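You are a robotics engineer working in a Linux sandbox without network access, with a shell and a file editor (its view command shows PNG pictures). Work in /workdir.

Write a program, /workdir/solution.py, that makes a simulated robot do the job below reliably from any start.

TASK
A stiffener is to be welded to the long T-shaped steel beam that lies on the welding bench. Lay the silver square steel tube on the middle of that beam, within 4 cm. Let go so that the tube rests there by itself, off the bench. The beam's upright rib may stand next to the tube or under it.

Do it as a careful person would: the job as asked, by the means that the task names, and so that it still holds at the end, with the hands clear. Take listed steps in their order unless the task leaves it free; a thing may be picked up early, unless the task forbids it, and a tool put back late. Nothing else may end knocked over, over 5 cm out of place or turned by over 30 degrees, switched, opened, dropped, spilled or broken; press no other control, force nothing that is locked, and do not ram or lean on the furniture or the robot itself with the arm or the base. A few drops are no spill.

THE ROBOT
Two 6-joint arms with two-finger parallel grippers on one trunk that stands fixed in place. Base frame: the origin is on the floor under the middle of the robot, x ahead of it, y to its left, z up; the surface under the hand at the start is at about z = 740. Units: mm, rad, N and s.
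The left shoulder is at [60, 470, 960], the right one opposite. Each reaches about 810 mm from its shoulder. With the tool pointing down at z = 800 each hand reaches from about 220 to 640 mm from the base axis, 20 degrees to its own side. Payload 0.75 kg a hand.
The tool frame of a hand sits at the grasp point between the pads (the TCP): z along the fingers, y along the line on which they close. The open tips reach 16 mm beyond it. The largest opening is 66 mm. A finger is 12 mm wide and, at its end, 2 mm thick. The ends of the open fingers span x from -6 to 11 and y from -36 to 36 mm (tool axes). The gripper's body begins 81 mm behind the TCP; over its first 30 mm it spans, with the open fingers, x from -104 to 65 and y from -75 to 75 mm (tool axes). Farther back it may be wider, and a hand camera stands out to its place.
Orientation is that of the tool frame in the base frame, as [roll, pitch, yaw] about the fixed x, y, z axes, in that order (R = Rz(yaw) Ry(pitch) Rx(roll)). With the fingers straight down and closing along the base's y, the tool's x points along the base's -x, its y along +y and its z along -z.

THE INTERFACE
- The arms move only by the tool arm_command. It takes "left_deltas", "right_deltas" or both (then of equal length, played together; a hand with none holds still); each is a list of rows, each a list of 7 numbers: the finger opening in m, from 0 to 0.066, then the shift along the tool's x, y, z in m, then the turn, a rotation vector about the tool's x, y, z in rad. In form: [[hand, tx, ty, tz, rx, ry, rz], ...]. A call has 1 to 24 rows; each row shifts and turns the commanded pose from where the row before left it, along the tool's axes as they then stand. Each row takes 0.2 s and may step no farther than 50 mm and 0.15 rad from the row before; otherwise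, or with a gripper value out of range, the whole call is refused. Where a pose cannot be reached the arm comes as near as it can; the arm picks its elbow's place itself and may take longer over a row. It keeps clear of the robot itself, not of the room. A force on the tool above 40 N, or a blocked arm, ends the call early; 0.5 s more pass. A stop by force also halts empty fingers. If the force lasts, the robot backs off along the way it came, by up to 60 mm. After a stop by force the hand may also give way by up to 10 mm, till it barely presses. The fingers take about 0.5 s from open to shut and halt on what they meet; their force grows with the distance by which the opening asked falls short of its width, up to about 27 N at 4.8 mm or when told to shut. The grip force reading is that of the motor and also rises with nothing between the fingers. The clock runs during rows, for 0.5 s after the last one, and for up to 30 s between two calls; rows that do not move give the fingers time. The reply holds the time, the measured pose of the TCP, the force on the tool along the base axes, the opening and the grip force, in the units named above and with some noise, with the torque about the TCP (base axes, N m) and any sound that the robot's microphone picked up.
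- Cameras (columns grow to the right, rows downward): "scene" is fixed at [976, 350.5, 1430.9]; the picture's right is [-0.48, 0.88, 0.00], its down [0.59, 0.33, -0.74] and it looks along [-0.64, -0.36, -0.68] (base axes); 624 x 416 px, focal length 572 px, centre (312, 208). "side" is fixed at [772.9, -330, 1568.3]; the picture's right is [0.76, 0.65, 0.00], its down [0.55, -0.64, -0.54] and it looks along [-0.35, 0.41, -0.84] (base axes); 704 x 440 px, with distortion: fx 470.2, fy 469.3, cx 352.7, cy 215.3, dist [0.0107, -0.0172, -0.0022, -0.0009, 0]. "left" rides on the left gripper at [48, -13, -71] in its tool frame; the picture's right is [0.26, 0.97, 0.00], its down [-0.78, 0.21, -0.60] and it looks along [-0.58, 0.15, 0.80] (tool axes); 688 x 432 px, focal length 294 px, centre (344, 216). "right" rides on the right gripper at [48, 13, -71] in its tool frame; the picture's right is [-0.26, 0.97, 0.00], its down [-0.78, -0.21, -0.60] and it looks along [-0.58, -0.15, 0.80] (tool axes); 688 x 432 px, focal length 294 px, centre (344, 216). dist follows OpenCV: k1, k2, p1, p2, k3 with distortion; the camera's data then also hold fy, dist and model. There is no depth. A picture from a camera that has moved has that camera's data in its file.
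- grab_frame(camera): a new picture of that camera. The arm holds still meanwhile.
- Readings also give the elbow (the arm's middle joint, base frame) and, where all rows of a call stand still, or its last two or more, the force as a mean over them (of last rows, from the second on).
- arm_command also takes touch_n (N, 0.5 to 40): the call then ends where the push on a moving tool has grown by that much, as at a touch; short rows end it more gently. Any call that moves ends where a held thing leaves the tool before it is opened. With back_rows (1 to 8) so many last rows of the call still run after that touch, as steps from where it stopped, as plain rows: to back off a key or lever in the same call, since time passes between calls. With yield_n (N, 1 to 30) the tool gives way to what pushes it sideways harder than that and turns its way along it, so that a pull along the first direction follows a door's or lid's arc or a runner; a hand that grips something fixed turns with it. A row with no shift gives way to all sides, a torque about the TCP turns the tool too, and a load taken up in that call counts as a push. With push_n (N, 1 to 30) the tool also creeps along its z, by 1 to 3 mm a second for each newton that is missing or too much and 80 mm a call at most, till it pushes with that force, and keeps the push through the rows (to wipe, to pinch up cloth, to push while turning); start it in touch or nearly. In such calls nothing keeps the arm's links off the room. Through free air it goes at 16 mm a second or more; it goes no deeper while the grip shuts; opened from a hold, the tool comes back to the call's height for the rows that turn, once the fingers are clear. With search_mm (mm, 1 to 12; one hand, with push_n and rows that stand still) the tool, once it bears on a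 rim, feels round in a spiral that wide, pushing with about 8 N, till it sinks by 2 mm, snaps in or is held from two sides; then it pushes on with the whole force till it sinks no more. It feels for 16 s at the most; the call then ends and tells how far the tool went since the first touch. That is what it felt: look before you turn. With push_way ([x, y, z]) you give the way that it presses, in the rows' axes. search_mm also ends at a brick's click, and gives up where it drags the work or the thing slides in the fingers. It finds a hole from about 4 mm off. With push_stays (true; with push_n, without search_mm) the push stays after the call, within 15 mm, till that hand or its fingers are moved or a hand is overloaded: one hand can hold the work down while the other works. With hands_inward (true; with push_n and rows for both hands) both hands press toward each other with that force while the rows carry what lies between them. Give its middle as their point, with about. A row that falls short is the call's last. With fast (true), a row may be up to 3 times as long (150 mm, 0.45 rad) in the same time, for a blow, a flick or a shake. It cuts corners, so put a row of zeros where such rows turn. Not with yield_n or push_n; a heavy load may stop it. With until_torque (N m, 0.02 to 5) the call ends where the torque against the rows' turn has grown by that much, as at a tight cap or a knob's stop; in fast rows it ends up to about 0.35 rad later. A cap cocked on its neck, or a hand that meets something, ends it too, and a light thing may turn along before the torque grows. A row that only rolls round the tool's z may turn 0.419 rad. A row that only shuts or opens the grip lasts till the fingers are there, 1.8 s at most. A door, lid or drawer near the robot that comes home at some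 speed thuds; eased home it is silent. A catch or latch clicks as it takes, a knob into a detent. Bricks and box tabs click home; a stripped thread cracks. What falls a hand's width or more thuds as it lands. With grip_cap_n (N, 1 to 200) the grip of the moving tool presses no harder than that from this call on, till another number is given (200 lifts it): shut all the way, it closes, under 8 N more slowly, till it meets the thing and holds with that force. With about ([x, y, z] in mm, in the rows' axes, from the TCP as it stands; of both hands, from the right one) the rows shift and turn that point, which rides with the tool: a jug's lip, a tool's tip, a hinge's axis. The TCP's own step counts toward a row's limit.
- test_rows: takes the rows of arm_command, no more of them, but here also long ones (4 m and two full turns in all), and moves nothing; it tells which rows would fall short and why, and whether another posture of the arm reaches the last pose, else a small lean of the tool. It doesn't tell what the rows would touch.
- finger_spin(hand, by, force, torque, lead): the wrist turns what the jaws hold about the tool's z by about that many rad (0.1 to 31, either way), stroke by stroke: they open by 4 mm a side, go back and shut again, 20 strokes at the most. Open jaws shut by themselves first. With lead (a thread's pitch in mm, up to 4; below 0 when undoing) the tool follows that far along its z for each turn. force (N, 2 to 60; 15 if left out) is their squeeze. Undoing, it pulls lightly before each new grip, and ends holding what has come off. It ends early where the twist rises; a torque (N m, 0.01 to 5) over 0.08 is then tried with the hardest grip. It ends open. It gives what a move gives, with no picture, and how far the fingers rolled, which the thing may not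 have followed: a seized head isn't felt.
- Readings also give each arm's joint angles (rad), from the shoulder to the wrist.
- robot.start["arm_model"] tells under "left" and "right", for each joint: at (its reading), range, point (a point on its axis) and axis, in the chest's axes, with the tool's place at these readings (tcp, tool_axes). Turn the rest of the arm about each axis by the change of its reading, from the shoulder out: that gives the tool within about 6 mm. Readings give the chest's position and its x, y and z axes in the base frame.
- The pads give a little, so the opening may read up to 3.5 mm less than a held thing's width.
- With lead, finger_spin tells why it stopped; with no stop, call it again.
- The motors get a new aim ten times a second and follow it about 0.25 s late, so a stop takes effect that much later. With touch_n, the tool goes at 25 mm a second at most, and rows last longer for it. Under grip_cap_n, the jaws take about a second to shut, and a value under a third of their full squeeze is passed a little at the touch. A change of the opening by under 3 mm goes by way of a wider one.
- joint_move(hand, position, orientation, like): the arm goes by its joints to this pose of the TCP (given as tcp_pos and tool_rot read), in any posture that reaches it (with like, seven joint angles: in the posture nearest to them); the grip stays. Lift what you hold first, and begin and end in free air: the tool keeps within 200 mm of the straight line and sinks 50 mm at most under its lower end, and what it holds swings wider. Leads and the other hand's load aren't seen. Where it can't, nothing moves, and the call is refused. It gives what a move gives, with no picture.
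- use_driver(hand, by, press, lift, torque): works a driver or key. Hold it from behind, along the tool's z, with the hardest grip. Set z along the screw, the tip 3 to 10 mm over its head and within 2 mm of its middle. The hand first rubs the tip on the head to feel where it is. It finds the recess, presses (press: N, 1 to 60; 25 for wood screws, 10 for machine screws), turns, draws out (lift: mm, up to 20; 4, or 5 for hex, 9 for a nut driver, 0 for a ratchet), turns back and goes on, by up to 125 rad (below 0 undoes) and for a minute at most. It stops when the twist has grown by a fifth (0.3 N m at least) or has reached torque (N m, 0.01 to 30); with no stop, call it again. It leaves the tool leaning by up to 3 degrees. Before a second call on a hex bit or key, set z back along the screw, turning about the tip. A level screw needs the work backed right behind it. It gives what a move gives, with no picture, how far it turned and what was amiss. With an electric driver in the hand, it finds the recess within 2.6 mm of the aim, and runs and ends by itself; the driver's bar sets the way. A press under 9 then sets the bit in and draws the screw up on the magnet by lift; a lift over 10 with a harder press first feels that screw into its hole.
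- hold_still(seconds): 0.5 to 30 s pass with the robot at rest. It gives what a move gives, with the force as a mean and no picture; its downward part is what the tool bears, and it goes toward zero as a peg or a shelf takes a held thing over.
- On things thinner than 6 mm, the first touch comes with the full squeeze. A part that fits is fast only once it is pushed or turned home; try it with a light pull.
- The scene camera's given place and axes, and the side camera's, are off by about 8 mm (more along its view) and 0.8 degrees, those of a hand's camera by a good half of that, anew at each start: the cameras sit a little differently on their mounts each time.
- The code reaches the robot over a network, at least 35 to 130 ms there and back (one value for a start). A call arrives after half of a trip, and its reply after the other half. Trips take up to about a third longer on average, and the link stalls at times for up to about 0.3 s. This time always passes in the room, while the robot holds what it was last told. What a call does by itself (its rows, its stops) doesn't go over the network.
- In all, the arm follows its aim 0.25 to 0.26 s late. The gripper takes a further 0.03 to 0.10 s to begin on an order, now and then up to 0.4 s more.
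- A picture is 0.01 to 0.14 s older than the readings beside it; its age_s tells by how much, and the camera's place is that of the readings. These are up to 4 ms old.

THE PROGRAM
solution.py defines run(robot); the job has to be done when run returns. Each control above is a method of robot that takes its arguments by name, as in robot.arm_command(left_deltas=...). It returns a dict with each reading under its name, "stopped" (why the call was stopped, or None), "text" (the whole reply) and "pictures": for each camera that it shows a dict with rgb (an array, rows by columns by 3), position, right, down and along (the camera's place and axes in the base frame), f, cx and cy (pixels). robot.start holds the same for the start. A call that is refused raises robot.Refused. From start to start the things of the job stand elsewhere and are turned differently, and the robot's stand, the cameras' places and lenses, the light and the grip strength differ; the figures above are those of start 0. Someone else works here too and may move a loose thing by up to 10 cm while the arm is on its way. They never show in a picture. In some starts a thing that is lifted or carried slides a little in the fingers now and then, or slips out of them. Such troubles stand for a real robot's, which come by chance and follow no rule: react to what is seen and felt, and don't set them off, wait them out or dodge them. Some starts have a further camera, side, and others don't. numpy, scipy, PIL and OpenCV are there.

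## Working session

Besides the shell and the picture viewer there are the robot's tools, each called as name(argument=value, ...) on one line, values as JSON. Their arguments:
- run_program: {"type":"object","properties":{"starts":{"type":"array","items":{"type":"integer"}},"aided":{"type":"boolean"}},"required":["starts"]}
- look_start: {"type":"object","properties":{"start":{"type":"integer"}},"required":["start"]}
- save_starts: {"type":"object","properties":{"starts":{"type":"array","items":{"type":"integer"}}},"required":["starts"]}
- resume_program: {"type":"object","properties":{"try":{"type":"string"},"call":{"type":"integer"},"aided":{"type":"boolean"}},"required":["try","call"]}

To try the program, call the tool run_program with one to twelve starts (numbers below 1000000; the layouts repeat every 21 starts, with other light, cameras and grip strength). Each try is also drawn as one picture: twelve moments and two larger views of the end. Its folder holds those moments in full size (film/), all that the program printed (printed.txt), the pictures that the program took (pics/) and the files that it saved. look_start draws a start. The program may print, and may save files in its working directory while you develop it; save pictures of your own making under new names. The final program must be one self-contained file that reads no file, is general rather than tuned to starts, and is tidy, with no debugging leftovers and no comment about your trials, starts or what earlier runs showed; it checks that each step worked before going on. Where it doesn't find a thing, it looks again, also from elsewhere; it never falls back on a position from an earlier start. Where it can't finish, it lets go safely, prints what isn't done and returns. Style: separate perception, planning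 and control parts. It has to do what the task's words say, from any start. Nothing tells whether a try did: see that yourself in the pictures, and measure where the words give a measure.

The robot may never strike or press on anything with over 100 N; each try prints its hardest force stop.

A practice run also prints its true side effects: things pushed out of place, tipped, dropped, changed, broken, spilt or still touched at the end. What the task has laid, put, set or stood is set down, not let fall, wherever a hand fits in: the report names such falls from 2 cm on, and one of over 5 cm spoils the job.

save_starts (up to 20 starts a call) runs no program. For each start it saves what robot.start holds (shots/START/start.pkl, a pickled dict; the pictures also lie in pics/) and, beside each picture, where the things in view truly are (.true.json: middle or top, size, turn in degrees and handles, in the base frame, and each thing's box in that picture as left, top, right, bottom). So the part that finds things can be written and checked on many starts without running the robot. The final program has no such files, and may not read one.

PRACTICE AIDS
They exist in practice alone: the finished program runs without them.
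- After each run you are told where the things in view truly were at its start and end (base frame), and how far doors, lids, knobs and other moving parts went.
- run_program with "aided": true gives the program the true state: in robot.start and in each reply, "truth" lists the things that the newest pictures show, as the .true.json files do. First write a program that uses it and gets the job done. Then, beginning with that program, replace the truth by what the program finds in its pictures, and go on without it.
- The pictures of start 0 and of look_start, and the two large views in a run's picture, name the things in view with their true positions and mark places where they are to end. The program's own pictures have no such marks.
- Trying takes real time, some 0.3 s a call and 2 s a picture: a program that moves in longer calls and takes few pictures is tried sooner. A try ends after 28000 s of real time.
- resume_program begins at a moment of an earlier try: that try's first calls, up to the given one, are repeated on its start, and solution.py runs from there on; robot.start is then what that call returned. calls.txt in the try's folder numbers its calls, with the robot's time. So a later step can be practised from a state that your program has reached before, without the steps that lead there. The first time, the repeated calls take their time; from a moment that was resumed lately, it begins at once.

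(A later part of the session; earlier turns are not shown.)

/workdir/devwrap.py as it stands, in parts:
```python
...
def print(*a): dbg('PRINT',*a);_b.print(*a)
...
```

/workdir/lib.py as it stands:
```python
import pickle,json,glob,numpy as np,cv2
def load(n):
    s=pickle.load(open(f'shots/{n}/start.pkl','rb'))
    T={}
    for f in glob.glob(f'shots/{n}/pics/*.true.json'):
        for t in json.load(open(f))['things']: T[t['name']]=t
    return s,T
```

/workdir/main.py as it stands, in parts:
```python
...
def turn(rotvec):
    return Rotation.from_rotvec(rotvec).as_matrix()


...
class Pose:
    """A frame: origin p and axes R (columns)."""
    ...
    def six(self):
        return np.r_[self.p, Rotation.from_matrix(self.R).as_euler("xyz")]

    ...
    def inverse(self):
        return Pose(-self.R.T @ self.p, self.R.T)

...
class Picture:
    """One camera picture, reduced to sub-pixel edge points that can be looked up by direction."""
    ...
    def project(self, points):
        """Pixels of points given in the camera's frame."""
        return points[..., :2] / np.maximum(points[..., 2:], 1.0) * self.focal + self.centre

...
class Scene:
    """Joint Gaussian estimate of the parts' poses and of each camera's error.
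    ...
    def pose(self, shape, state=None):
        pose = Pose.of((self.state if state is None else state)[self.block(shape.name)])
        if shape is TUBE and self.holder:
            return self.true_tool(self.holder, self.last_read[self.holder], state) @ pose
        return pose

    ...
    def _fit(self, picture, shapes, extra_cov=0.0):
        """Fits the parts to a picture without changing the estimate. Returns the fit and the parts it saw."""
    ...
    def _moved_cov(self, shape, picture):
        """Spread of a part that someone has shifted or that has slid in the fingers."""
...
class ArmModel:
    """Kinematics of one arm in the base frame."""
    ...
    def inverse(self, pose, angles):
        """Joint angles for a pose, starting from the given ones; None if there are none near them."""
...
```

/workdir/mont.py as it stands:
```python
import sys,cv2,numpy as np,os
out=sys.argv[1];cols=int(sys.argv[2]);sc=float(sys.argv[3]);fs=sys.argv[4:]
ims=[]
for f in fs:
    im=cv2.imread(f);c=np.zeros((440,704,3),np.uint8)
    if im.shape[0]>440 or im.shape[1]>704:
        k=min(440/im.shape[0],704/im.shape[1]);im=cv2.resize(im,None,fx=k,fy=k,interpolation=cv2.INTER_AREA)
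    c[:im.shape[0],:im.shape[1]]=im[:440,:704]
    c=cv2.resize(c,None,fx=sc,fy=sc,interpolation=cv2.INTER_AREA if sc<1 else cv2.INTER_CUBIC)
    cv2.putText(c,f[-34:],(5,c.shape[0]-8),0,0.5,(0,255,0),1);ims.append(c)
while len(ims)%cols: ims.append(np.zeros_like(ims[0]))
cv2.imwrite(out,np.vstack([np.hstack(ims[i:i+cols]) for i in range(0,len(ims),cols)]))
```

run_program(starts=[104,107,40,41,42,43,44,45,46,47,48,49], aided=true)

```text
start 104: the program ran to its end; ended at 127 s after 79 calls; force stops 0; side effects: none; picture: runs/014_start104/film.png
truly, at the start (base frame, mm): box tube middle [290.0, 50.0, 760.0], turned -70.0 degrees; tee beam middle [410.0, -50.0, 763.0], turned -90.0 degrees; wire brush middle [500.0, -279.0, 754.0], turned 94.0 degrees; gas nozzle middle [558.0, 231.0, 756.0], turned 50.0 degrees; bright steel plate middle [550.0, -10.0, 743.0], turned -90.0 degrees; torch trigger middle [526.0, 400.0, 756.0], turned to -0.0 degrees (shut 0.0, open 11.0); welding torch middle [524.0, 394.0, 756.0], turned 50.0 degrees; dark steel plate middle [601.0, -10.0, 743.0], turned -90.0 degrees; chipping hammer middle [682.0, 205.0, 753.0], turned 88.0 degrees; thick steel plate middle [650.0, -310.0, 745.0], turned -93.0 degrees
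truly, at the end (base frame, mm): box tube middle [390.0, -40.0, 766.0], turned -90.0 degrees; tee beam middle [413.0, -49.0, 763.0], turned -90.0 degrees; wire brush middle [500.0, -279.0, 754.0], turned 94.0 degrees; bright steel plate middle [550.0, -10.0, 743.0], turned -90.0 degrees; dark steel plate middle [601.0, -10.0, 743.0], turned -90.0 degrees; thick steel plate middle [650.0, -310.0, 745.0], turned -93.0 degrees; welding torch middle [524.0, 394.0, 756.0], turned 50.0 degrees; torch trigger middle [526.0, 400.0, 756.0], turned to -0.0 degrees (shut 0.0, open 11.0); gas nozzle middle [558.0, 231.0, 756.0], turned 50.0 degrees
truly, parts that move: torch trigger turns from 0 (shut) to 11 (open) degrees: -0 at the start, -0 to -0 on the way, -0 at the end
Setback: the hand camera does not bear out the tube and the beam
Setback: the hand camera does not bear out the tube and the beam
Done: the tube rests on the flange, 20 mm beside the rib's middle and 13 mm along from the beam's middle.

start 107: the program ran to its end; ended at 160 s after 95 calls; force stops 6, the hardest at 40 N; side effects: none; picture: runs/014_start107/film.png
truly, at the start (base frame, mm): box tube middle [340.0, 100.0, 760.0], turned -70.0 degrees; tee beam middle [460.0, 0.0, 763.0], turned -90.0 degrees; wire brush middle [550.0, -229.0, 754.0], turned 94.0 degrees; gas nozzle middle [608.0, 281.0, 756.0], turned 50.0 degrees; bright steel plate middle [600.0, 40.0, 743.0], turned -90.0 degrees; welding torch middle [574.0, 444.0, 756.0], turned 50.0 degrees; torch trigger middle [576.0, 450.0, 756.0], turned to -0.0 degrees (shut 0.0, open 11.0); dark steel plate middle [651.0, 40.0, 743.0], turned -90.0 degrees; thick steel plate middle [700.0, -260.0, 745.0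], turned -93.0 degrees; chipping hammer middle [732.0, 255.0, 753.0], turned 88.0 degrees
truly, at the end (base frame, mm): box tube middle [439.0, -2.0, 766.0], turned -90.0 degrees; tee beam middle [462.0, -1.0, 763.0], turned -90.0 degrees; bright steel plate middle [600.0, 40.0, 743.0], turned -90.0 degrees; gas nozzle middle [608.0, 281.0, 756.0], turned 50.0 degrees; dark steel plate middle [651.0, 40.0, 743.0], turned -90.0 degrees; chipping hammer middle [732.0, 255.0, 753.0], turned 88.0 degrees; torch trigger middle [576.0, 450.0, 756.0], turned to -0.0 degrees (shut 0.0, open 11.0); welding torch middle [574.0, 444.0, 756.0], turned 50.0 degrees; wire brush middle [550.0, -229.0, 754.0], turned 94.0 degrees
truly, parts that move: torch trigger turns from 0 (shut) to 11 (open) degrees: -0 at the start, -0 to -0 on the way, -0 at the end; right bench drawer slides from 0 (shut) to 360 (open) mm: 0 at the start, 0 to 0 on the way, 0 at the end
Setback: from close by, the tube is not where it seemed to be
Setback: the hand stays 20 mm off its aim
Done: the tube rests on the flange, 21 mm beside the rib's middle and 4 mm along from the beam's middle.

start 40: the program ran to its end; ended at 74 s after 38 calls; force stops 0; side effects: none; picture: runs/014_start40/film.png
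truly, at the start (base frame, mm): box tube middle [290.0, 50.0, 760.0], turned -70.0 degrees; tee beam middle [410.0, -50.0, 763.0], turned -90.0 degrees; wire brush middle [500.0, -279.0, 754.0], turned 94.0 degrees; gas nozzle middle [558.0, 231.0, 756.0], turned 50.0 degrees; bright steel plate middle [550.0, -10.0, 743.0], turned -90.0 degrees; thick steel plate middle [650.0, -310.0, 745.0], turned -93.0 degrees; dark steel plate middle [601.0, -10.0, 743.0], turned -90.0 degrees; torch trigger middle [526.0, 400.0, 756.0], turned to -0.0 degrees (shut 0.0, open 11.0); welding torch middle [524.0, 395.0, 756.0], turned 50.0 degrees; chipping hammer middle [682.0, 205.0, 753.0], turned 88.0 degrees
truly, at the end (base frame, mm): box tube middle [389.0, -47.0, 766.0], turned -90.0 degrees; tee beam middle [412.0, -49.0, 763.0], turned -90.0 degrees; wire brush middle [500.0, -279.0, 754.0], turned 94.0 degrees; bright steel plate middle [550.0, -10.0, 743.0], turned -90.0 degrees; dark steel plate middle [601.0, -10.0, 743.0], turned -90.0 degrees; thick steel plate middle [650.0, -310.0, 745.0], turned -93.0 degrees; welding torch middle [524.0, 395.0, 756.0], turned 50.0 degrees; torch trigger middle [526.0, 400.0, 756.0], turned to -0.0 degrees (shut 0.0, open 11.0); gas nozzle middle [558.0, 231.0, 756.0], turned 50.0 degrees
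truly, parts that move: torch trigger turns from 0 (shut) to 11 (open) degrees: -0 at the start, -0 to -0 on the way, -0 at the end
Done: the tube rests on the flange, 24 mm beside the rib's middle and 2 mm along from the beam's middle.

start 41: the program ran to its end; ended at 78 s after 41 calls; force stops 0; side effects: none; picture: runs/014_start41/film.png
truly, at the start (base frame, mm): box tube middle [290.0, 50.0, 760.0], turned -70.0 degrees; tee beam middle [410.0, -50.0, 763.0], turned -90.0 degrees; gas nozzle middle [558.0, 231.0, 756.0], turned 50.0 degrees; bright steel plate middle [550.0, -10.0, 743.0], turned -90.0 degrees; wire brush middle [500.0, -279.0, 754.0], turned 94.0 degrees; torch trigger middle [526.0, 400.0, 756.0], turned to -0.0 degrees (shut 0.0, open 11.0); welding torch middle [524.0, 394.0, 756.0], turned 50.0 degrees; dark steel plate middle [601.0, -10.0, 743.0], turned -90.0 degrees; chipping hammer middle [682.0, 205.0, 753.0], turned 88.0 degrees
truly, at the end (base frame, mm): box tube middle [389.0, -53.0, 766.0], turned -90.0 degrees; tee beam middle [412.0, -49.0, 763.0], turned -90.0 degrees; wire brush middle [500.0, -279.0, 754.0], turned 94.0 degrees; bright steel plate middle [550.0, -10.0, 743.0], turned -90.0 degrees; thick steel plate middle [650.0, -310.0, 745.0], turned -93.0 degrees; dark steel plate middle [601.0, -10.0, 743.0], turned -90.0 degrees; welding torch middle [524.0, 394.0, 756.0], turned 50.0 degrees; torch trigger middle [526.0, 400.0, 756.0], turned to -0.0 degrees (shut 0.0, open 11.0); gas nozzle middle [558.0, 231.0, 756.0], turned 50.0 degrees
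truly, parts that move: torch trigger turns from 0 (shut) to 11 (open) degrees: -0 at the start, -0 to -0 on the way, -0 at the end
Done: the tube rests on the flange, 21 mm beside the rib's middle and 0 mm along from the beam's middle.

start 42: the program ran to its end; ended at 77 s after 38 calls; force stops 0; side effects: none; picture: runs/014_start42/film.png
truly, at the start (base frame, mm): box tube middle [390.0, 150.0, 760.0], turned -70.0 degrees; tee beam middle [510.0, 50.0, 763.0], turned -90.0 degrees; gas nozzle middle [658.0, 331.0, 756.0], turned 50.0 degrees; bright steel plate middle [650.0, 90.0, 743.0], turned -90.0 degrees; right bench drawer middle [402.0, 32.0, 638.0], slid to 0.0 (shut 0.0, open 360.0)
truly, at the end (base frame, mm): box tube middle [490.0, 46.0, 766.0], turned -90.0 degrees; tee beam middle [513.0, 48.0, 763.0], turned -90.0 degrees; bright steel plate middle [650.0, 90.0, 743.0], turned -90.0 degrees; gas nozzle middle [658.0, 331.0, 756.0], turned 50.0 degrees; dark steel plate middle [701.0, 90.0, 743.0], turned -90.0 degrees; chipping hammer middle [782.0, 305.0, 753.0], turned 88.0 degrees; torch trigger middle [626.0, 500.0, 756.0], turned to -0.0 degrees (shut 0.0, open 11.0); wire brush middle [600.0, -179.0, 754.0], turned 94.0 degrees; welding torch middle [624.0, 495.0, 756.0], turned 50.0 degrees
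truly, parts that move: right bench drawer slides from 0 (shut) to 360 (open) mm: 0 at the start, 0 to 0 on the way, 0 at the end; torch trigger turns from 0 (shut) to 11 (open) degrees: -0 at the start, -0 to -0 on the way, -0 at the end
Done: the tube rests on the flange, 21 mm beside the rib's middle and 2 mm along from the beam's middle.

start 43: the program ran to its end; ended at 78 s after 42 calls; force stops 0; side effects: none; picture: runs/014_start43/film.png
truly, at the start (base frame, mm): box tube middle [290.0, 100.0, 760.0], turned -70.0 degrees; tee beam middle [410.0, 0.0, 763.0], turned -90.0 degrees; gas nozzle middle [558.0, 281.0, 756.0], turned 50.0 degrees; wire brush middle [500.0, -229.0, 754.0], turned 94.0 degrees; bright steel plate middle [550.0, 40.0, 743.0], turned -90.0 degrees; torch trigger middle [526.0, 450.0, 756.0], turned to -0.0 degrees (shut 0.0, open 11.0); welding torch middle [524.0, 444.0, 756.0], turned 50.0 degrees; chipping hammer middle [682.0, 255.0, 753.0], turned 88.0 degrees; dark steel plate middle [601.0, 40.0, 743.0], turned -90.0 degrees; thick steel plate middle [650.0, -260.0, 745.0], turned -93.0 degrees
truly, at the end (base frame, mm): box tube middle [389.0, -9.0, 766.0], turned -90.0 degrees; tee beam middle [412.0, -1.0, 763.0], turned -90.0 degrees; bright steel plate middle [550.0, 40.0, 743.0], turned -90.0 degrees; gas nozzle middle [558.0, 281.0, 756.0], turned 50.0 degrees; dark steel plate middle [601.0, 40.0, 743.0], turned -90.0 degrees; chipping hammer middle [682.0, 255.0, 753.0], turned 88.0 degrees; wire brush middle [500.0, -229.0, 754.0], turned 94.0 degrees; torch trigger middle [526.0, 450.0, 756.0], turned to -0.0 degrees (shut 0.0, open 11.0); welding torch middle [524.0,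 444.0, 756.0], turned 50.0 degrees
truly, parts that move: torch trigger turns from 0 (shut) to 11 (open) degrees: -0 at the start, -0 to -0 on the way, -0 at the end
Done: the tube rests on the flange, 23 mm beside the rib's middle and 7 mm along from the beam's middle.

start 44: the program ran to its end; ended at 76 s after 39 calls; force stops 1, the hardest at 40 N; side effects: none; picture: runs/014_start44/film.png
truly, at the start (base frame, mm): box tube middle [340.0, 100.0, 760.0], turned -70.0 degrees; tee beam middle [460.0, 0.0, 763.0], turned -90.0 degrees; gas nozzle middle [608.0, 281.0, 756.0], turned 50.0 degrees; torch trigger middle [576.0, 450.0, 756.0], turned to -0.0 degrees (shut 0.0, open 11.0); welding torch middle [574.0, 444.0, 756.0], turned 50.0 degrees; bright steel plate middle [600.0, 40.0, 743.0], turned -90.0 degrees; chipping hammer middle [732.0, 255.0, 753.0], turned 88.0 degrees; dark steel plate middle [651.0, 40.0, 743.0], turned -90.0 degrees; wire brush middle [550.0, -229.0, 754.0], turned 94.0 degrees
truly, at the end (base frame, mm): box tube middle [439.0, -5.0, 766.0], turned -90.0 degrees; tee beam middle [462.0, -1.0, 763.0], turned -90.0 degrees; bright steel plate middle [600.0, 40.0, 743.0], turned -90.0 degrees; gas nozzle middle [608.0, 281.0, 756.0], turned 50.0 degrees; dark steel plate middle [651.0, 40.0, 743.0], turned -90.0 degrees; chipping hammer middle [732.0, 255.0, 753.0], turned 88.0 degrees; torch trigger middle [576.0, 450.0, 756.0], turned to -0.0 degrees (shut 0.0, open 11.0); wire brush middle [550.0, -229.0, 754.0], turned 94.0 degrees; welding torch middle [574.0, 444.0, 756.0], turned 50.0 degrees
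truly, parts that move: torch trigger turns from 0 (shut) to 11 (open) degrees: -0 at the start, -0 to -0 on the way, -0 at the end; right bench drawer slides from 0 (shut) to 360 (open) mm: 0 at the start, 0 to 0 on the way, 0 at the end
Done: the tube rests on the flange, 21 mm beside the rib's middle and 4 mm along from the beam's middle.

start 45: the program ran to its end; ended at 79 s after 41 calls; force stops 0; side effects: none; picture: runs/014_start45/film.png
truly, at the start (base frame, mm): box tube middle [390.0, 150.0, 760.0], turned -70.0 degrees; tee beam middle [510.0, 50.0, 763.0], turned -90.0 degrees; gas nozzle middle [658.0, 331.0, 756.0], turned 50.0 degrees; welding torch middle [624.0, 494.0, 756.0], turned 50.0 degrees; torch trigger middle [626.0, 500.0, 756.0], turned to -0.0 degrees (shut 0.0, open 11.0); right bench drawer middle [402.0, 32.0, 638.0], slid to 0.0 (shut 0.0, open 360.0); bright steel plate middle [650.0, 90.0, 743.0], turned -90.0 degrees
truly, at the end (base frame, mm): box tube middle [490.0, 52.0, 766.0], turned -90.0 degrees; tee beam middle [513.0, 48.0, 763.0], turned -90.0 degrees; bright steel plate middle [650.0, 90.0, 743.0], turned -90.0 degrees; gas nozzle middle [658.0, 331.0, 756.0], turned 50.0 degrees; dark steel plate middle [701.0, 90.0, 743.0], turned -90.0 degrees; chipping hammer middle [782.0, 305.0, 753.0], turned 88.0 degrees; torch trigger middle [626.0, 500.0, 756.0], turned to -0.0 degrees (shut 0.0, open 11.0); welding torch middle [624.0, 494.0, 756.0], turned 50.0 degrees; wire brush middle [600.0, -179.0, 754.0], turned 94.0 degrees
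truly, parts that move: torch trigger turns from 0 (shut) to 11 (open) degrees: -0 at the start, -0 to -0 on the way, -0 at the end; right bench drawer slides from 0 (shut) to 360 (open) mm: 0 at the start, 0 to 0 on the way, 0 at the end
Done: the tube rests on the flange, 24 mm beside the rib's middle and 0 mm along from the beam's middle.

start 46: the program ran to its end; ended at 79 s after 39 calls; force stops 0; side effects: none; picture: runs/014_start46/film.png
truly, at the start (base frame, mm): box tube middle [290.0, 100.0, 760.0], turned -70.0 degrees; tee beam middle [410.0, 0.0, 763.0], turned -90.0 degrees; wire brush middle [500.0, -229.0, 754.0], turned 94.0 degrees; bright steel plate middle [550.0, 40.0, 743.0], turned -90.0 degrees; gas nozzle middle [558.0, 281.0, 756.0], turned 50.0 degrees; dark steel plate middle [601.0, 40.0, 743.0], turned -90.0 degrees; torch trigger middle [526.0, 450.0, 756.0], turned to -0.0 degrees (shut 0.0, open 11.0); welding torch middle [524.0, 444.0, 756.0], turned 50.0 degrees; chipping hammer middle [682.0, 255.0, 753.0], turned 88.0 degrees; thick steel plate middle [650.0, -260.0, 745.0], turned -93.0 degrees
truly, at the end (base frame, mm): box tube middle [388.0, -5.0, 766.0], turned -90.0 degrees; tee beam middle [411.0, -1.0, 763.0], turned -90.0 degrees; bright steel plate middle [550.0, 40.0, 743.0], turned -90.0 degrees; gas nozzle middle [558.0, 281.0, 756.0], turned 50.0 degrees; dark steel plate middle [601.0, 40.0, 743.0], turned -90.0 degrees; chipping hammer middle [682.0, 255.0, 753.0], turned 88.0 degrees; wire brush middle [500.0, -229.0, 754.0], turned 94.0 degrees; torch trigger middle [526.0, 450.0, 756.0], turned to -0.0 degrees (shut 0.0, open 11.0); welding torch middle [524.0,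 444.0, 756.0], turned 50.0 degrees
truly, parts that move: torch trigger turns from 0 (shut) to 11 (open) degrees: -0 at the start, -0 to -0 on the way, -0 at the end
Done: the tube rests on the flange, 23 mm beside the rib's middle and 2 mm along from the beam's middle.

start 47: the program ran to its end; ended at 76 s after 39 calls; force stops 0; side effects: none; picture: runs/014_start47/film.png
truly, at the start (base frame, mm): box tube middle [290.0, 50.0, 760.0], turned -70.0 degrees; tee beam middle [410.0, -50.0, 763.0], turned -90.0 degrees; wire brush middle [500.0, -279.0, 754.0], turned 94.0 degrees; gas nozzle middle [558.0, 231.0, 756.0], turned 50.0 degrees; bright steel plate middle [550.0, -10.0, 743.0], turned -90.0 degrees; thick steel plate middle [650.0, -310.0, 745.0], turned -93.0 degrees; torch trigger middle [526.0, 400.0, 756.0], turned to -0.0 degrees (shut 0.0, open 11.0); dark steel plate middle [601.0, -10.0, 743.0], turned -90.0 degrees; welding torch middle [524.0, 394.0, 756.0], turned 50.0 degrees; chipping hammer middle [682.0, 205.0, 753.0], turned 88.0 degrees
truly, at the end (base frame, mm): box tube middle [390.0, -42.0, 766.0], turned -90.0 degrees; tee beam middle [413.0, -49.0, 763.0], turned -90.0 degrees; wire brush middle [500.0, -279.0, 754.0], turned 94.0 degrees; bright steel plate middle [550.0, -10.0, 743.0], turned -90.0 degrees; dark steel plate middle [601.0, -10.0, 743.0], turned -90.0 degrees; thick steel plate middle [650.0, -310.0, 745.0], turned -93.0 degrees; welding torch middle [524.0, 394.0, 756.0], turned 50.0 degrees; torch trigger middle [526.0, 400.0, 756.0], turned to -0.0 degrees (shut 0.0, open 11.0); gas nozzle middle [558.0, 231.0, 756.0], turned 50.0 degrees
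truly, parts that move: torch trigger turns from 0 (shut) to 11 (open) degrees: -0 at the start, -0 to -0 on the way, -0 at the end
Done: the tube rests on the flange, 21 mm beside the rib's middle and 6 mm along from the beam's middle.

start 48: the program ran to its end; ended at 86 s after 43 calls; force stops 0; side effects: none; picture: runs/014_start48/film.png
truly, at the start (base frame, mm): box tube middle [390.0, 150.0, 760.0], turned -70.0 degrees; tee beam middle [510.0, 50.0, 763.0], turned -90.0 degrees; wire brush middle [600.0, -179.0, 754.0], turned 94.0 degrees; gas nozzle middle [658.0, 331.0, 756.0], turned 50.0 degrees; bright steel plate middle [650.0, 90.0, 743.0], turned -90.0 degrees; welding torch middle [624.0, 494.0, 756.0], turned 50.0 degrees; torch trigger middle [626.0, 500.0, 756.0], turned to -0.0 degrees (shut 0.0, open 11.0); dark steel plate middle [701.0, 90.0, 743.0], turned -90.0 degrees
truly, at the end (base frame, mm): box tube middle [490.0, 41.0, 766.0], turned -90.0 degrees; tee beam middle [513.0, 48.0, 763.0], turned -90.0 degrees; bright steel plate middle [650.0, 90.0, 743.0], turned -90.0 degrees; gas nozzle middle [658.0, 331.0, 756.0], turned 50.0 degrees; dark steel plate middle [701.0, 90.0, 743.0], turned -90.0 degrees; chipping hammer middle [782.0, 305.0, 753.0], turned 88.0 degrees; wire brush middle [600.0, -179.0, 754.0], turned 94.0 degrees; torch trigger middle [626.0, 500.0, 756.0], turned to -0.0 degrees (shut 0.0, open 11.0); welding torch middle [624.0, 494.0, 756.0], turned 50.0 degrees
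truly, parts that move: torch trigger turns from 0 (shut) to 11 (open) degrees: -0 at the start, -0 to -0 on the way, -0 at the end; right bench drawer slides from 0 (shut) to 360 (open) mm: 0 at the start, 0 to 0 on the way, 0 at the end
Done: the tube rests on the flange, 22 mm beside the rib's middle and 5 mm along from the beam's middle.

start 49: the program ran to its end; ended at 85 s after 44 calls; force stops 1, the hardest at 40 N; side effects: none; picture: runs/014_start49/film.png
truly, at the start (base frame, mm): box tube middle [290.0, 100.0, 760.0], turned -70.0 degrees; tee beam middle [410.0, 0.0, 763.0], turned -90.0 degrees; wire brush middle [500.0, -229.0, 754.0], turned 94.0 degrees; gas nozzle middle [558.0, 281.0, 756.0], turned 50.0 degrees; bright steel plate middle [550.0, 40.0, 743.0], turned -90.0 degrees; torch trigger middle [526.0, 450.0, 756.0], turned to -0.0 degrees (shut 0.0, open 11.0); welding torch middle [524.0, 444.0, 756.0], turned 50.0 degrees; dark steel plate middle [601.0, 40.0, 743.0], turned -90.0 degrees; chipping hammer middle [682.0, 255.0, 753.0], turned 88.0 degrees; thick steel plate middle [650.0, -260.0, 745.0], turned -93.0 degrees
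truly, at the end (base frame, mm): box tube middle [390.0, -7.0, 766.0], turned -90.0 degrees; tee beam middle [413.0, -2.0, 763.0], turned -90.0 degrees; bright steel plate middle [550.0, 40.0, 743.0], turned -90.0 degrees; gas nozzle middle [558.0, 281.0, 756.0], turned 50.0 degrees; dark steel plate middle [601.0, 40.0, 743.0], turned -90.0 degrees; chipping hammer middle [682.0, 255.0, 753.0], turned 88.0 degrees; torch trigger middle [526.0, 450.0, 756.0], turned to -0.0 degrees (shut 0.0, open 11.0); wire brush middle [500.0, -229.0, 754.0], turned 94.0 degrees; welding torch middle [524.0, 444.0, 756.0], turned 50.0 degrees
truly, parts that move: torch trigger turns from 0 (shut) to 11 (open) degrees: -0 at the start, -0 to -0 on the way, -0 at the end
Setback: the tube does not come to rest at the height of the flange
Done: the tube rests on the flange, 22 mm beside the rib's middle and 5 mm along from the beam's middle.
```

```bash
cd /workdir; sed -n '18,200p' runs/014_start107/out.txt | cut -c1-215 | grep -v "track s"; echo; grep -B3 -A8 "PRINT Setback" runs/014_start49/out.txt | cut -c1-215; grep -B1 -A2 STOP runs/014_start44/out.txt | cut -c1-200
```

```text
   track left still 48.6[t0.81/120 b0.79/163] 47.4[t0.82/121 b0.79/163] 50.7[t0.81/120 b0.71/217] along 1.0 out 86.6 skew -0.4 z 777.2 grip [-1.6  0.3 15.6] 14.4
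   48.1 l move_over_flange<carry       [421.3  -2.4 789.6] miss [-0.3 -0.4 -1.1] F [-20.  22.  -1.] w 39.9 T [420, 0, 776] -91 0 B [460, 0] -90
   track left still 57.0[t0.68/119 b0.83/224] 59.3[t0.72/124 b0.83/224] 57.3[t0.68/118 b0.83/224] along -0.2 out 41.8 skew -0.6 z 778.1 grip [-1.7  0.3 15.5] 14.4
   51.8 l lower_onto<set_down          [421.5  -3.  769.2] miss [ 1.8 -0.8  9.1] F [-11.  14.   8.] w 39.9 T [422, -2, 766] -90 0 B [460, 0] -90
   53.0 l set_down                     [429.5  -3.  776.2] miss [-2.9 -1.9  2.3] F [-24.  25.   1.] w 39.9 T [425, -2, 766] -90 0 B [460, 0] -90
   track left still 40.8[t0.59/115 b0.83/159] 45.6[t0.72/112 b0.83/160] 40.9[t0.59/115 b0.83/158] along -2.4 out 37.1 skew 0.1 z 768.3 grip [-1.5  0.2 15.7] 14.9
   55.8 l lower_onto<set_down          [426.1  -5.  769.2] miss [ 0.1 -2.9  9.1] F [ 1.  0. 10.] w 40.0 T [425, -6, 766] -89 0 B [460, 0] -90
   58.5 opening 44 -> 44.6
   60.1 l rise<open_and_rise           [424.   -9.4 814.7] miss [-0.3  0.7 -1.6] F [ 1. -1. -9.] w 45.0 T [414, -7, 765] -90 23 B [462, -1] -90
   61.1 opening 66 -> 65.8
   62.6 l line_up<push                 [419.4  -4.8 829.8] miss [ 0.4 -1.4  1.3] F [ 14. -19.  -6.] w 65.8 T [415, -7, 765] -90 21 B [462, -1] -90
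   track left still 45.1[t0.61/116 b0.72/263] 52.2[t0.60/118 b0.75/270] 51.6[t0.60/116 b0.75/272] along -17.6 out 54.1 skew -0.3 z 766.0
   65.8 l line_up<push                 [405.4 -15.6 833.1] miss [ 0.4  0.7 -0.9] F [-11.  20.   1.] w 65.8 T [415, -7, 765] -90 21 B [462, -1] -90
   track left still 52.7[t0.62/133 b0.81/218] 54.8[t0.65/133 b0.82/219] 54.5[t0.64/133 b0.82/219] along -18.6 out 54.7 skew -0.1 z 766.0
PRINT Setback: from close by, the tube is not where it seemed to be
   hand ('left', 14)
   70.0 l take_position<survey         [412.  122.  971.4] miss [-1.8 -1.5  3. ] F [-2.  0. -9.] w 65.8 T [415, -7, 765] -90 21 B [462, -1] -90
   track left still 39.3[t0.56/99 b0.74/225] 45.3[t0.57/100 b0.76/225] 41.7[t0.48/109 b0.74/226] along -15.9 out 55.2 skew -0.2 z 766.1
   76.8 l line_up<pick                 [405.6  -2.8 813. ] miss [ 1.8  2.9 -3.1] F [-15.  18.   2.] w 65.8 T [415, -7, 765] -90 21 B [462, -1] -90
   track left still 67.6[t0.57/128 b0.77/306] 68.0[t0.67/132 b0.78/306] 67.6[t0.68/132 b0.79/308] along -13.9 out 55.1 skew -0.1 z 766.1
   80.0 l line_up<pick                 [410.3  -7.7 815. ] miss [-1.2  0.5 -0.7] F [-17.  22.   2.] w 65.8 T [415, -7, 765] -90 21 B [462, -1] -90
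   track left still 66.7[t0.68/124 b0.79/303] 69.6[t0.72/121 b0.79/303] 69.3[t0.72/122 b0.79/303] along -13.3 out 55.0 skew -0.1 z 766.1
   83.7 l come_down<pick               [411.5  -9.  788.9] miss [ 1.5 -1.2  0.7] F [-15.  19.   4.] w 65.8 T [415, -7, 765] -90 21 B [462, -1] -90
   85.0 l come_down<pick               [411.5  -9.  778.9] miss [ 0.3 -0.3 -1. ] F [ 4. -6.  5.] w 65.8 T [415, -7, 765] -90 21 B [462, -1] -90
   track left still 20.1[t0.72/139] 21.2[t0.73/141] along -13.2 out 54.9 skew -0.1 z 766.1
   87.9 opening 0 -> 40.6
   89.2 l carry                        [411.4  -9.9 790.5] miss [ -3.5   3.7 -12.2] F [  5.  -4. -18.] w 40.0 T [406, -4, 768] -90 1 B [462, -1] -90
   STOP stopped in row 2 (left hand): the force on the tool passed its limit at 40 N (the readings are from after the stop); the commanded pose is now the measured one
   90.3 l carry                        [411.4  -9.9 790.5] miss [ -2.1   2.1 -12.1] F [-4.  6. -2.] w 40.0 T [408, -6, 767] -90 1 B [462, -1] -90
   STOP stopped in row 3 (left hand): the force on the tool passed its limit at 40 N (the readings are from after the stop); the commanded pose is now the measured one
   91.6 l carry                        [411.4  -9.9 790.5] miss [ -2.   2. -12.] F [ 4. -5. -1.] w 40.0 T [408, -6, 767] -91 1 B [462, -1] -90
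   track left still 47.0[t0.74/115 b0.76/189] 47.9[t0.74/117 b0.76/189] 46.6[t0.74/115 b0.75/188] along -11.9 out 57.5 skew -0.6 z 767.2 grip [-0.6  0.2 17.1] 12.7
   STOP stopped in row 4 (left hand): the force on the tool passed its limit at 40 N (the readings are from after the stop); the commanded pose is now the measured one
   94.5 l carry                        [381.5   3.1 790.2] miss [ 18.8  -7.1 -16.3] F [-18.  22.  -1.] w 40.0 T [399, -2, 763] -91 0 B [462, -1] -90
   STOP stopped in row 3 (left hand): the force on the tool passed its limit at 40 N (the readings are from after the stop); the commanded pose is now the measured one
   95.7 l carry                        [381.5   3.1 790.2] miss [ 12.1  -2.1 -18.8] F [-18.  22.  -0.] w 40.0 T [392, 3, 760] -90 0 B [462, -1] -90
   STOP stopped in row 3 (left hand): the force on the tool passed its limit at 40 N (the readings are from after the stop); the commanded pose is now the measured one
   96.9 l carry                        [381.5   3.1 790.2] miss [  6.9  -0.2 -19. ] F [-17.  20.  -1.] w 40.0 T [387, 5, 760] -90 0 B [462, -1] -90
PRINT Setback: the hand stays 20 mm off its aim
   98.0 l lower_onto<let_go            [388.3   3.  764.2] miss [ 3.2 -5.2  8. ] F [ 3. -5. -2.] w 39.8 T [390, -1, 761] -90 1 B [462, -1] -90
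  100.1 opening 44 -> 44.8
  101.7 l rise<open_and_rise           [394.   -3.8 811.3] miss [ 0.9 -6.7 16.5] F [ -3.   2. -10.] w 44.8 T [392, -1, 760] -90 0 B [462, -1] -90
  102.9 l rise<open_and_rise           [394.   -3.8 811.3] miss [ 0.4 -0.7  1.7] F [-11.  12.   3.] w 44.8 T [392, -1, 760] -90 0 B [462, -1] -90
  104.0 l rise<let_go                  [394.4  -4.5 826.1] miss [ 0.8 -0.1 -1.2] F [-2.  2. -9.] w 44.8 T [392, -1, 760] -90 0 B [462, -1] -90
  105.0 opening 66 -> 65.8
   hand ('left', 14)
  107.0 l take_position<survey         [391.3 138.  963.1] miss [1.5 2.2 0.4] F [ 14. -13.   1.] w 65.8 T [392, -1, 760] -90 0 B [462, -1] -90
   track left still 71.0[t0.73/107 b0.79/323] 71.3[t0.74/107 b0.79/323] 71.3[t0.73/107 b0.79/323] along -2.7 out 69.2 skew 1.1 z 760.0
  114.5 l line_up<pick                 [394.8   1.6 806.6] miss [-0.8  1.9 -0.3] F [-14.  19.   3.] w 65.8 T [392, -1, 760] -90 0 B [462, -1] -90
   track left still 54.7[t0.70/119 b0.80/224] 72.5[t0.84/124 b0.81/280] 72.1[t0.84/128 b0.81/275] along -5.1 out 72.1 skew 0.3 z 760.0
  117.7 l come_down<pick               [394.9  -2.  782.9] miss [ 1.7 -1.1 -0.9] F [-15.  19.   4.] w 65.8 T [392, -1, 760] -90 0 B [462, -1] -90
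  118.9 l come_down<pick               [394.9  -2.  772.9] miss [ 0.4 -1.7  1.6] F [ 3. -5.  6.] w 65.8 T [392, -1, 760] -90 0 B [462, -1] -90
   track left still 18.9[t0.72/136] 20.5[t0.73/136] along -5.4 out 71.9 skew 0.2 z 760.0
  121.4 opening 0 -> 39.8
  122.6 l carry                        [394.7  -4.  793.3] miss [-1.3  0.5 -4.5] F [ -0.  -1. -16.] w 39.8 T [392, 0, 776] -90 0 B [462, -1] -90
   track left still 44.3[t0.69/122 b0.75/175] 46.3[t0.77/119 b0.75/176] 44.1[t0.70/122 b0.75/175] along -6.1 out 72.1 skew -0.0 z 775.3 grip [-0.4 -0.1 18.1] 13.9
  126.0 l carry                        [379.9   2.4 792.3] miss [0.7 0.7 0.8] F [ 18. -22. -12.] w 39.8 T [379, 6, 781] -90 0 B [462, -1] -90
   track left still 47.4[t0.72/124 b0.78/172] 50.0[t0.81/119 b0.78/173] 47.1[t0.72/124 b0.77/173] along 0.1 out 84.8 skew -0.2 z 779.9 grip [-0.2 -0.1 18. ] 14.1
  132.3 l move_over_flange<carry       [423.8   2.5 792.1] miss [-2.1 -1.5  3.6] F [-19.  22.  -1.] w 39.8 T [420, 4, 783] -90 0 B [462, -1] -90
   track left still 59.7[t0.77/112 b0.83/226] 58.6[t0.77/112 b0.82/224] 60.1[t0.77/112 b0.83/225] along -1.4 out 44.1 skew -0.0 z 782.7 grip [ 0.1 -0.1 18. ] 14.1
  135.9 l lower_onto<set_down          [424.3   1.9 772. ] miss [ 1.9 -3.8  6.8] F [-20.  20.   6.] w 39.8 T [425, 1, 766] -90 1 B [462, -1] -90
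  137.2 l set_down                     [432.3   1.9 779. ] miss [-3.8 -4.   0.6] F [-23.  24.  -1.] w 39.8 T [427, 1, 767] -90 0 B [462, -1] -90
   track left still 45.9[t0.72/115 b0.82/161] 46.7[t0.73/115 b0.82/162] 46.1[t0.72/115 b0.82/160] along -3.4 out 37.6 skew -0.3 z 767.2 grip [ 0.1 -0.1 18.1] 14.3
   STOP stopped in row 3 (left hand): the force on the tool passed its limit at 40 N (the readings are from after the stop); the commanded pose is now the measured one
  140.0 l lower_onto<set_down          [428.5  -2.5 771.4] miss [-0.4 -1.2  7.4] F [  8. -10.  -1.] w 39.8 T [427, -1, 766] -90 0 B [462, -1] -90
  142.1 opening 44 -> 44.8
  143.7 l rise<open_and_rise           [425.9  -3.8 814.5] miss [0.6 2.4 1.3] F [  9. -10.  -7.] w 44.9 T [427, -1, 766] -90 0 B [462, -1] -90
  144.7 opening 66 -> 66.0
  146.2 l line_up<push                 [420.9  -2.  829.6] miss [-1.7 -1.4 -0.3] F [ 14. -21.  -5.] w 66.0 T [427, -1, 766] -90 0 B [462, -1] -90
   track left still 56.9[t0.72/132 b0.75/236] 56.4[t0.72/132 b0.74/237] 56.1[t0.72/132 b0.75/236] along -4.3 out 37.2 skew 0.3 z 766.0
  149.5 l come_down<push               [422.9   0.7 803.3] miss [-0.5  0.2 -1.4] F [ 1. -3.  6.] w 66.0 T [427, -1, 766] -90 0 B [462, -1] -90
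  150.8 l come_down<push               [422.9   0.7 793.3] miss [-0.1  1.2 -0.4] F [ 4. -7.  5.] w 66.0 T [427, -1, 766] -90 0 B [462, -1] -90
  153.6 l push                         [453.1   0.7 793.3] miss [-7.9 -3.  -1.8] F [-20.  20.   5.] w 65.9 T [439, -2, 766] -90 0 B [462, -1] -90
  154.6 l push                         [438.1   0.7 793.3] miss [-0.2  0.   0.1] F [ 15. -20.  -7.] w 65.5 T [439, -2, 766] -90 0 B [462, -1] -90
  156.2 l rise<push                    [437.9   0.7 829.4] miss [-0.8  0.8  0.4] F [-2.  2. -9.] w 65.5 T [439, -2, 766] -90 0 B [462, -1] -90
   hand ('left', 10)
  158.3 l take_position<survey         [443.  138.9 969. ] miss [ 0.5 -1.7  3.5] F [-1. -0. -8.] w 65.5 T [439, -2, 766] -90 0 B [462, -1] -90
   track left still 45.2[t0.76/69 b0.73/203] 43.9[t0.71/85 b0.73/203] 43.5[t0.73/70 b0.74/204] along -4.0 out 21.4 skew 0.5 z 766.0
PRINT Done: the tube rests on the flange, 21 mm beside the rib's middle and 4 mm along from the beam's middle.

   48.3 l move_over_flange<carry       [381.2   3.6 787.4] miss [-0.3 -0.7 -0.7] F [-17.  22.  -1.] w 39.7 T [378, 2, 774] -91 0 B [410, 0] -90
   track left still 60.8[t0.72/125 b0.85/235] 59.9[t0.71/125 b0.85/234] 62.0[t0.72/125 b0.84/233] along -1.2 out 38.0 skew -0.1 z 779.5 grip [ 1.7  0.2 15.8] 10.2
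   52.2 l lower_onto<set_down          [378.8   4.1 766.2] miss [-2.  -6.6 13.2] F [-1. -4. 12.] w 39.7 T [374, -3, 767] -91 0 B [410, 0] -90
PRINT Setback: the tube does not come to rest at the height of the flange
   STOP stopped in row 4 (left hand): the force on the tool passed its limit at 40 N (the readings are from after the stop); the commanded pose is now the measured one
   53.4 l lower_onto<let_go            [376.9  -2.9 760.2] miss [-0.  -1.1 18.7] F [-2.  3.  2.] w 39.7 T [374, -5, 766] -91 1 B [410, 0] -90
   55.3 opening 44 -> 44.8
   56.9 l rise<open_and_rise           [376.2  -5.5 815.1] miss [-0.5 -1.4  3.7] F [-3.  4. -9.] w 44.8 T [375, -6, 766] -91 0 B [413, -2] -90
   57.7 l rise<let_go                  [375.7  -6.9 823.5] miss [ 0.  -0.3  0.1] F [ 1. -2. -9.] w 44.8 T [375, -6, 766] -91 0 B [413, -2] -90
   58.7 opening 66 -> 66.0
   hand ('left', 10)
   60.8 l take_position<survey         [376.  134.  963.5] miss [-0.4  0.5  3.6] F [ 14. -13.   1.] w 66.0 T [375, -6, 766] -91 0 B [413, -2] -90
   track left still 56.2[t0.60/118 b0.84/239] 63.7[t0.77/121 b0.84/240] 56.4[t0.60/118 b0.84/240] along -3.6 out 34.3 skew -0.7 z 765.0 grip [ 0.5  0.7 25.1] 13.5
   STOP stopped in row 2 (left hand): the force on the tool passed its limit at 40 N (the readings are from after the stop); the commanded pose is now the measured one
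   55.1 l lower_onto<set_down          [430.   -1.7 779.4] miss [ 0.  -0.5  5.9] F [-1.  2.  1.] w 39.9 T [428, -2, 766] -89 1 B [460, 0] -90
   57.8 opening 44 -> 45.0
```

```bash
cd /workdir
cat > rp.py <<'EOF'
import pickle,sys,numpy as np,cv2,importlib,copy,time
np.set_printoptions(suppress=True,precision=1,linewidth=220)
def load(run,M):
    start,R=pickle.load(open(f'{run}/rec.pkl','rb'))
    def dec(a):
        if a[0]=='picture':
            d=dict(a[2]);d['rgb']=cv2.imdecode(d['rgb'],1);return M.Picture(a[1],d)
        if a[0]=='shape': return M.TUBE if a[1]=='tube' else M.BEAM
        if a[0]=='pose': return M.Pose(a[1],a[2])
        if a[0]=='list': return tuple(dec(x) for x in a[1])
        return a[1]
    def calls():
        for name,a,k,stack,T in R: yield name,[dec(x) for x in a],{q:dec(v) for q,v in k.items()},stack,T
    return start,calls()
EOF
cat > t3.py <<'EOF'
import rp,main as M,numpy as np,cv2,sys,time
start,calls=rp.load('runs/014_start104',M);S=M.Scene(start);n=0
for name,a,k,stack,T in calls:
    if name=='track' and a[0].name=='side':
        n+=1
        if n>=3:
            p=a[0];t=time.time()
            f0,_=S._fit(p,(M.BEAM,));f1,_=S._fit(p,(M.BEAM,),S._moved_cov(M.BEAM,p));print(time.time()-t)
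            im=cv2.resize(p.rgb[...,::-1],None,fx=2,fy=2,interpolation=cv2.INTER_CUBIC);ims=[]
            for f in (f0,f1):
                print(f.merit,f.surprise,S.pose(M.BEAM,f.mean).six(),{int(e):(int((f.numbers==e).sum()),round(float(f.support[f.numbers==e].mean()),2)) for e in np.unique(f.numbers)})
                o=im.copy()
                for q,s in zip(f.pixels,f.support): cv2.circle(o,tuple(np.rint(q*2+.5).astype(int)),1,(0,int(255*s),int(255*(1-s))),-1)
                ims.append(o[280:780,400:1150])
            cv2.imwrite('/tmp/m.png',np.hstack(ims));break
    getattr(S,name)(*a,**k)
EOF
OMP_NUM_THREADS=1 python t3.py
```

```text
0.7712547779083252
42.82039639849712 0.3322448698373992 [413.1 -51.5 740.    0.    0.   -1.6] {0: (59, 0.71), 1: (49, 0.7), 2: (39, 0.59), 3: (60, 0.73), 4: (60, 0.71), 6: (58, 0.69), 7: (6, 0.55), 8: (5, 0.45), 11: (7, 0.0), 12: (6, 0.0), 13: (6, 0.0), 14: (6, 0.0)}
46.065028946908086 0.7630236625484784 [412.9 -13.2 740.    0.    0.   -1.6] {0: (57, 0.76), 1: (49, 0.72), 2: (36, 0.66), 3: (58, 0.79), 4: (58, 0.76), 6: (56, 0.76), 7: (6, 0.45), 8: (5, 0.07), 11: (6, 0.0), 12: (6, 0.0), 13: (6, 0.0), 14: (6, 0.0)}
```

View /tmp/m.png

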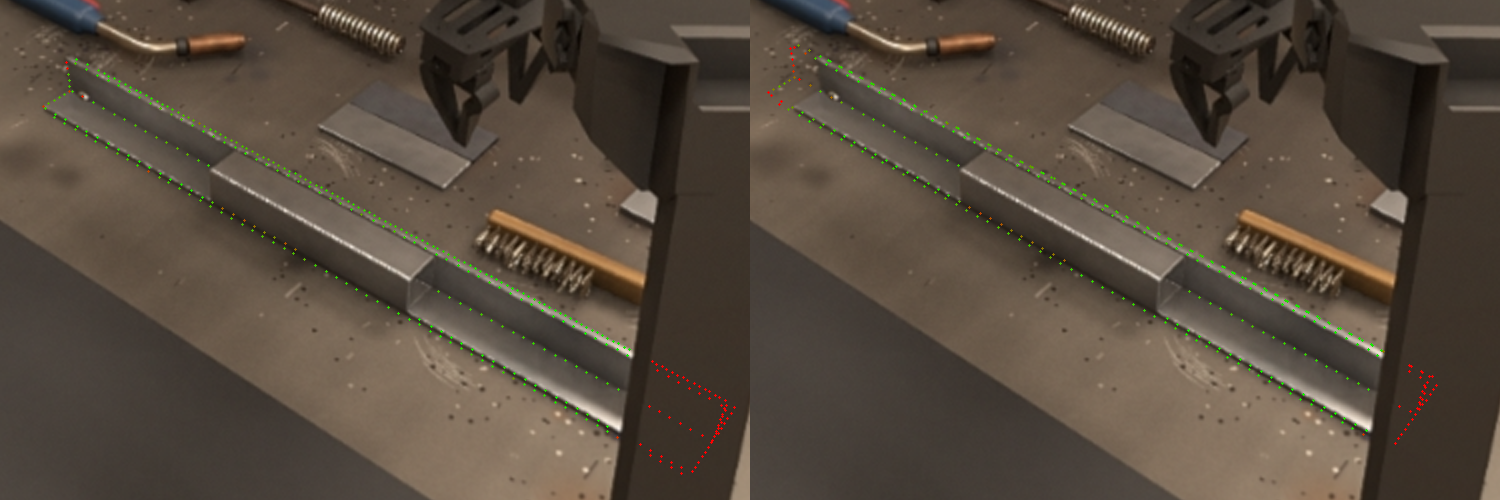

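```bash
cd /workdir && cat > t4.py <<'EOF'
import lib,main as M,numpy as np,cv2
np.set_printoptions(suppress=True,precision=1,linewidth=220)
s,T=lib.load(0)
m=M.ArmModel(s,'left');print(m.pivots,m.axes,m.tool.p,m.home,s['left_elbow'])
def hull(m,angles):
    link,pivots=M.Pose(np.zeros(3),np.eye(3)),[]
    for pivot,rotation in zip(m.pivots,M.turn(m.axes*(angles-m.home)[:,None])):
        pivots.append(link(pivot));link=link@M.Pose(pivot-rotation@pivot,rotation)
    tool=link@m.tool
    pts=np.vstack([pivots[1:],tool(np.array([[0,0,-110.],[0,0,0]]))]);rad=np.array([55,55,55,55,55,95,35.])
    return np.vstack([np.linspace(a,b,12) for a,b in zip(np.c_[pts,rad],np.c_[pts,rad][1:])])
ims=[]
for n in (0,3,5):
  s,T=lib.load(n)
  for name in ('scene','side'):
    if name not in s['pictures']: continue
    p=M.Picture(name,s['pictures'][name]);mk=np.zeros(p.grey.shape,np.uint8)
    for h in M.HANDS:
        m=M.ArmModel(s,h);H=hull(m,np.array(s[h+'_joint angles'])[m.joints]);c=p.pose.inverse()(H[:,:3])
        for q,r in zip(p.project(c),H[:,3]*p.focal[0]/c[:,2]): cv2.circle(mk,tuple(np.rint(q).astype(int)),int(r),1,-1)
    im=p.rgb[...,::-1].copy();im[cv2.morphologyEx(mk,cv2.MORPH_GRADIENT,np.ones((3,3)))>0]=(0,255,0)
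    cv2.imwrite(f'/tmp/h{len(ims)}.png',im);ims.append(f'/tmp/h{len(ims)}.png')
import os;os.system('python mont.py /tmp/m.png 2 1.0 '+' '.join(ims))
EOF
OMP_NUM_THREADS=1 python t4.py
```

```text
[[  60.1  470.   911.9]
 [  60.1  470.   959.9]
 [ 128.   412.8 1252.6]
 [ 280.9  283.9 1246.5]
 [ 357.2  219.5 1243.5]
 [ 356.3  220.2 1138.7]] [[ 0.   0.  -1. ]
 [ 0.6  0.8  0. ]
 [ 0.6  0.8  0. ]
 [-0.8  0.6  0. ]
 [ 0.6  0.8 -0. ]
 [ 0.  -0.   1. ]] [ 355.5  220.8 1043.8] [0.7 0.1 1.5 0.  1.6 0.7] [127.6, 412.9, 1254.3]
```

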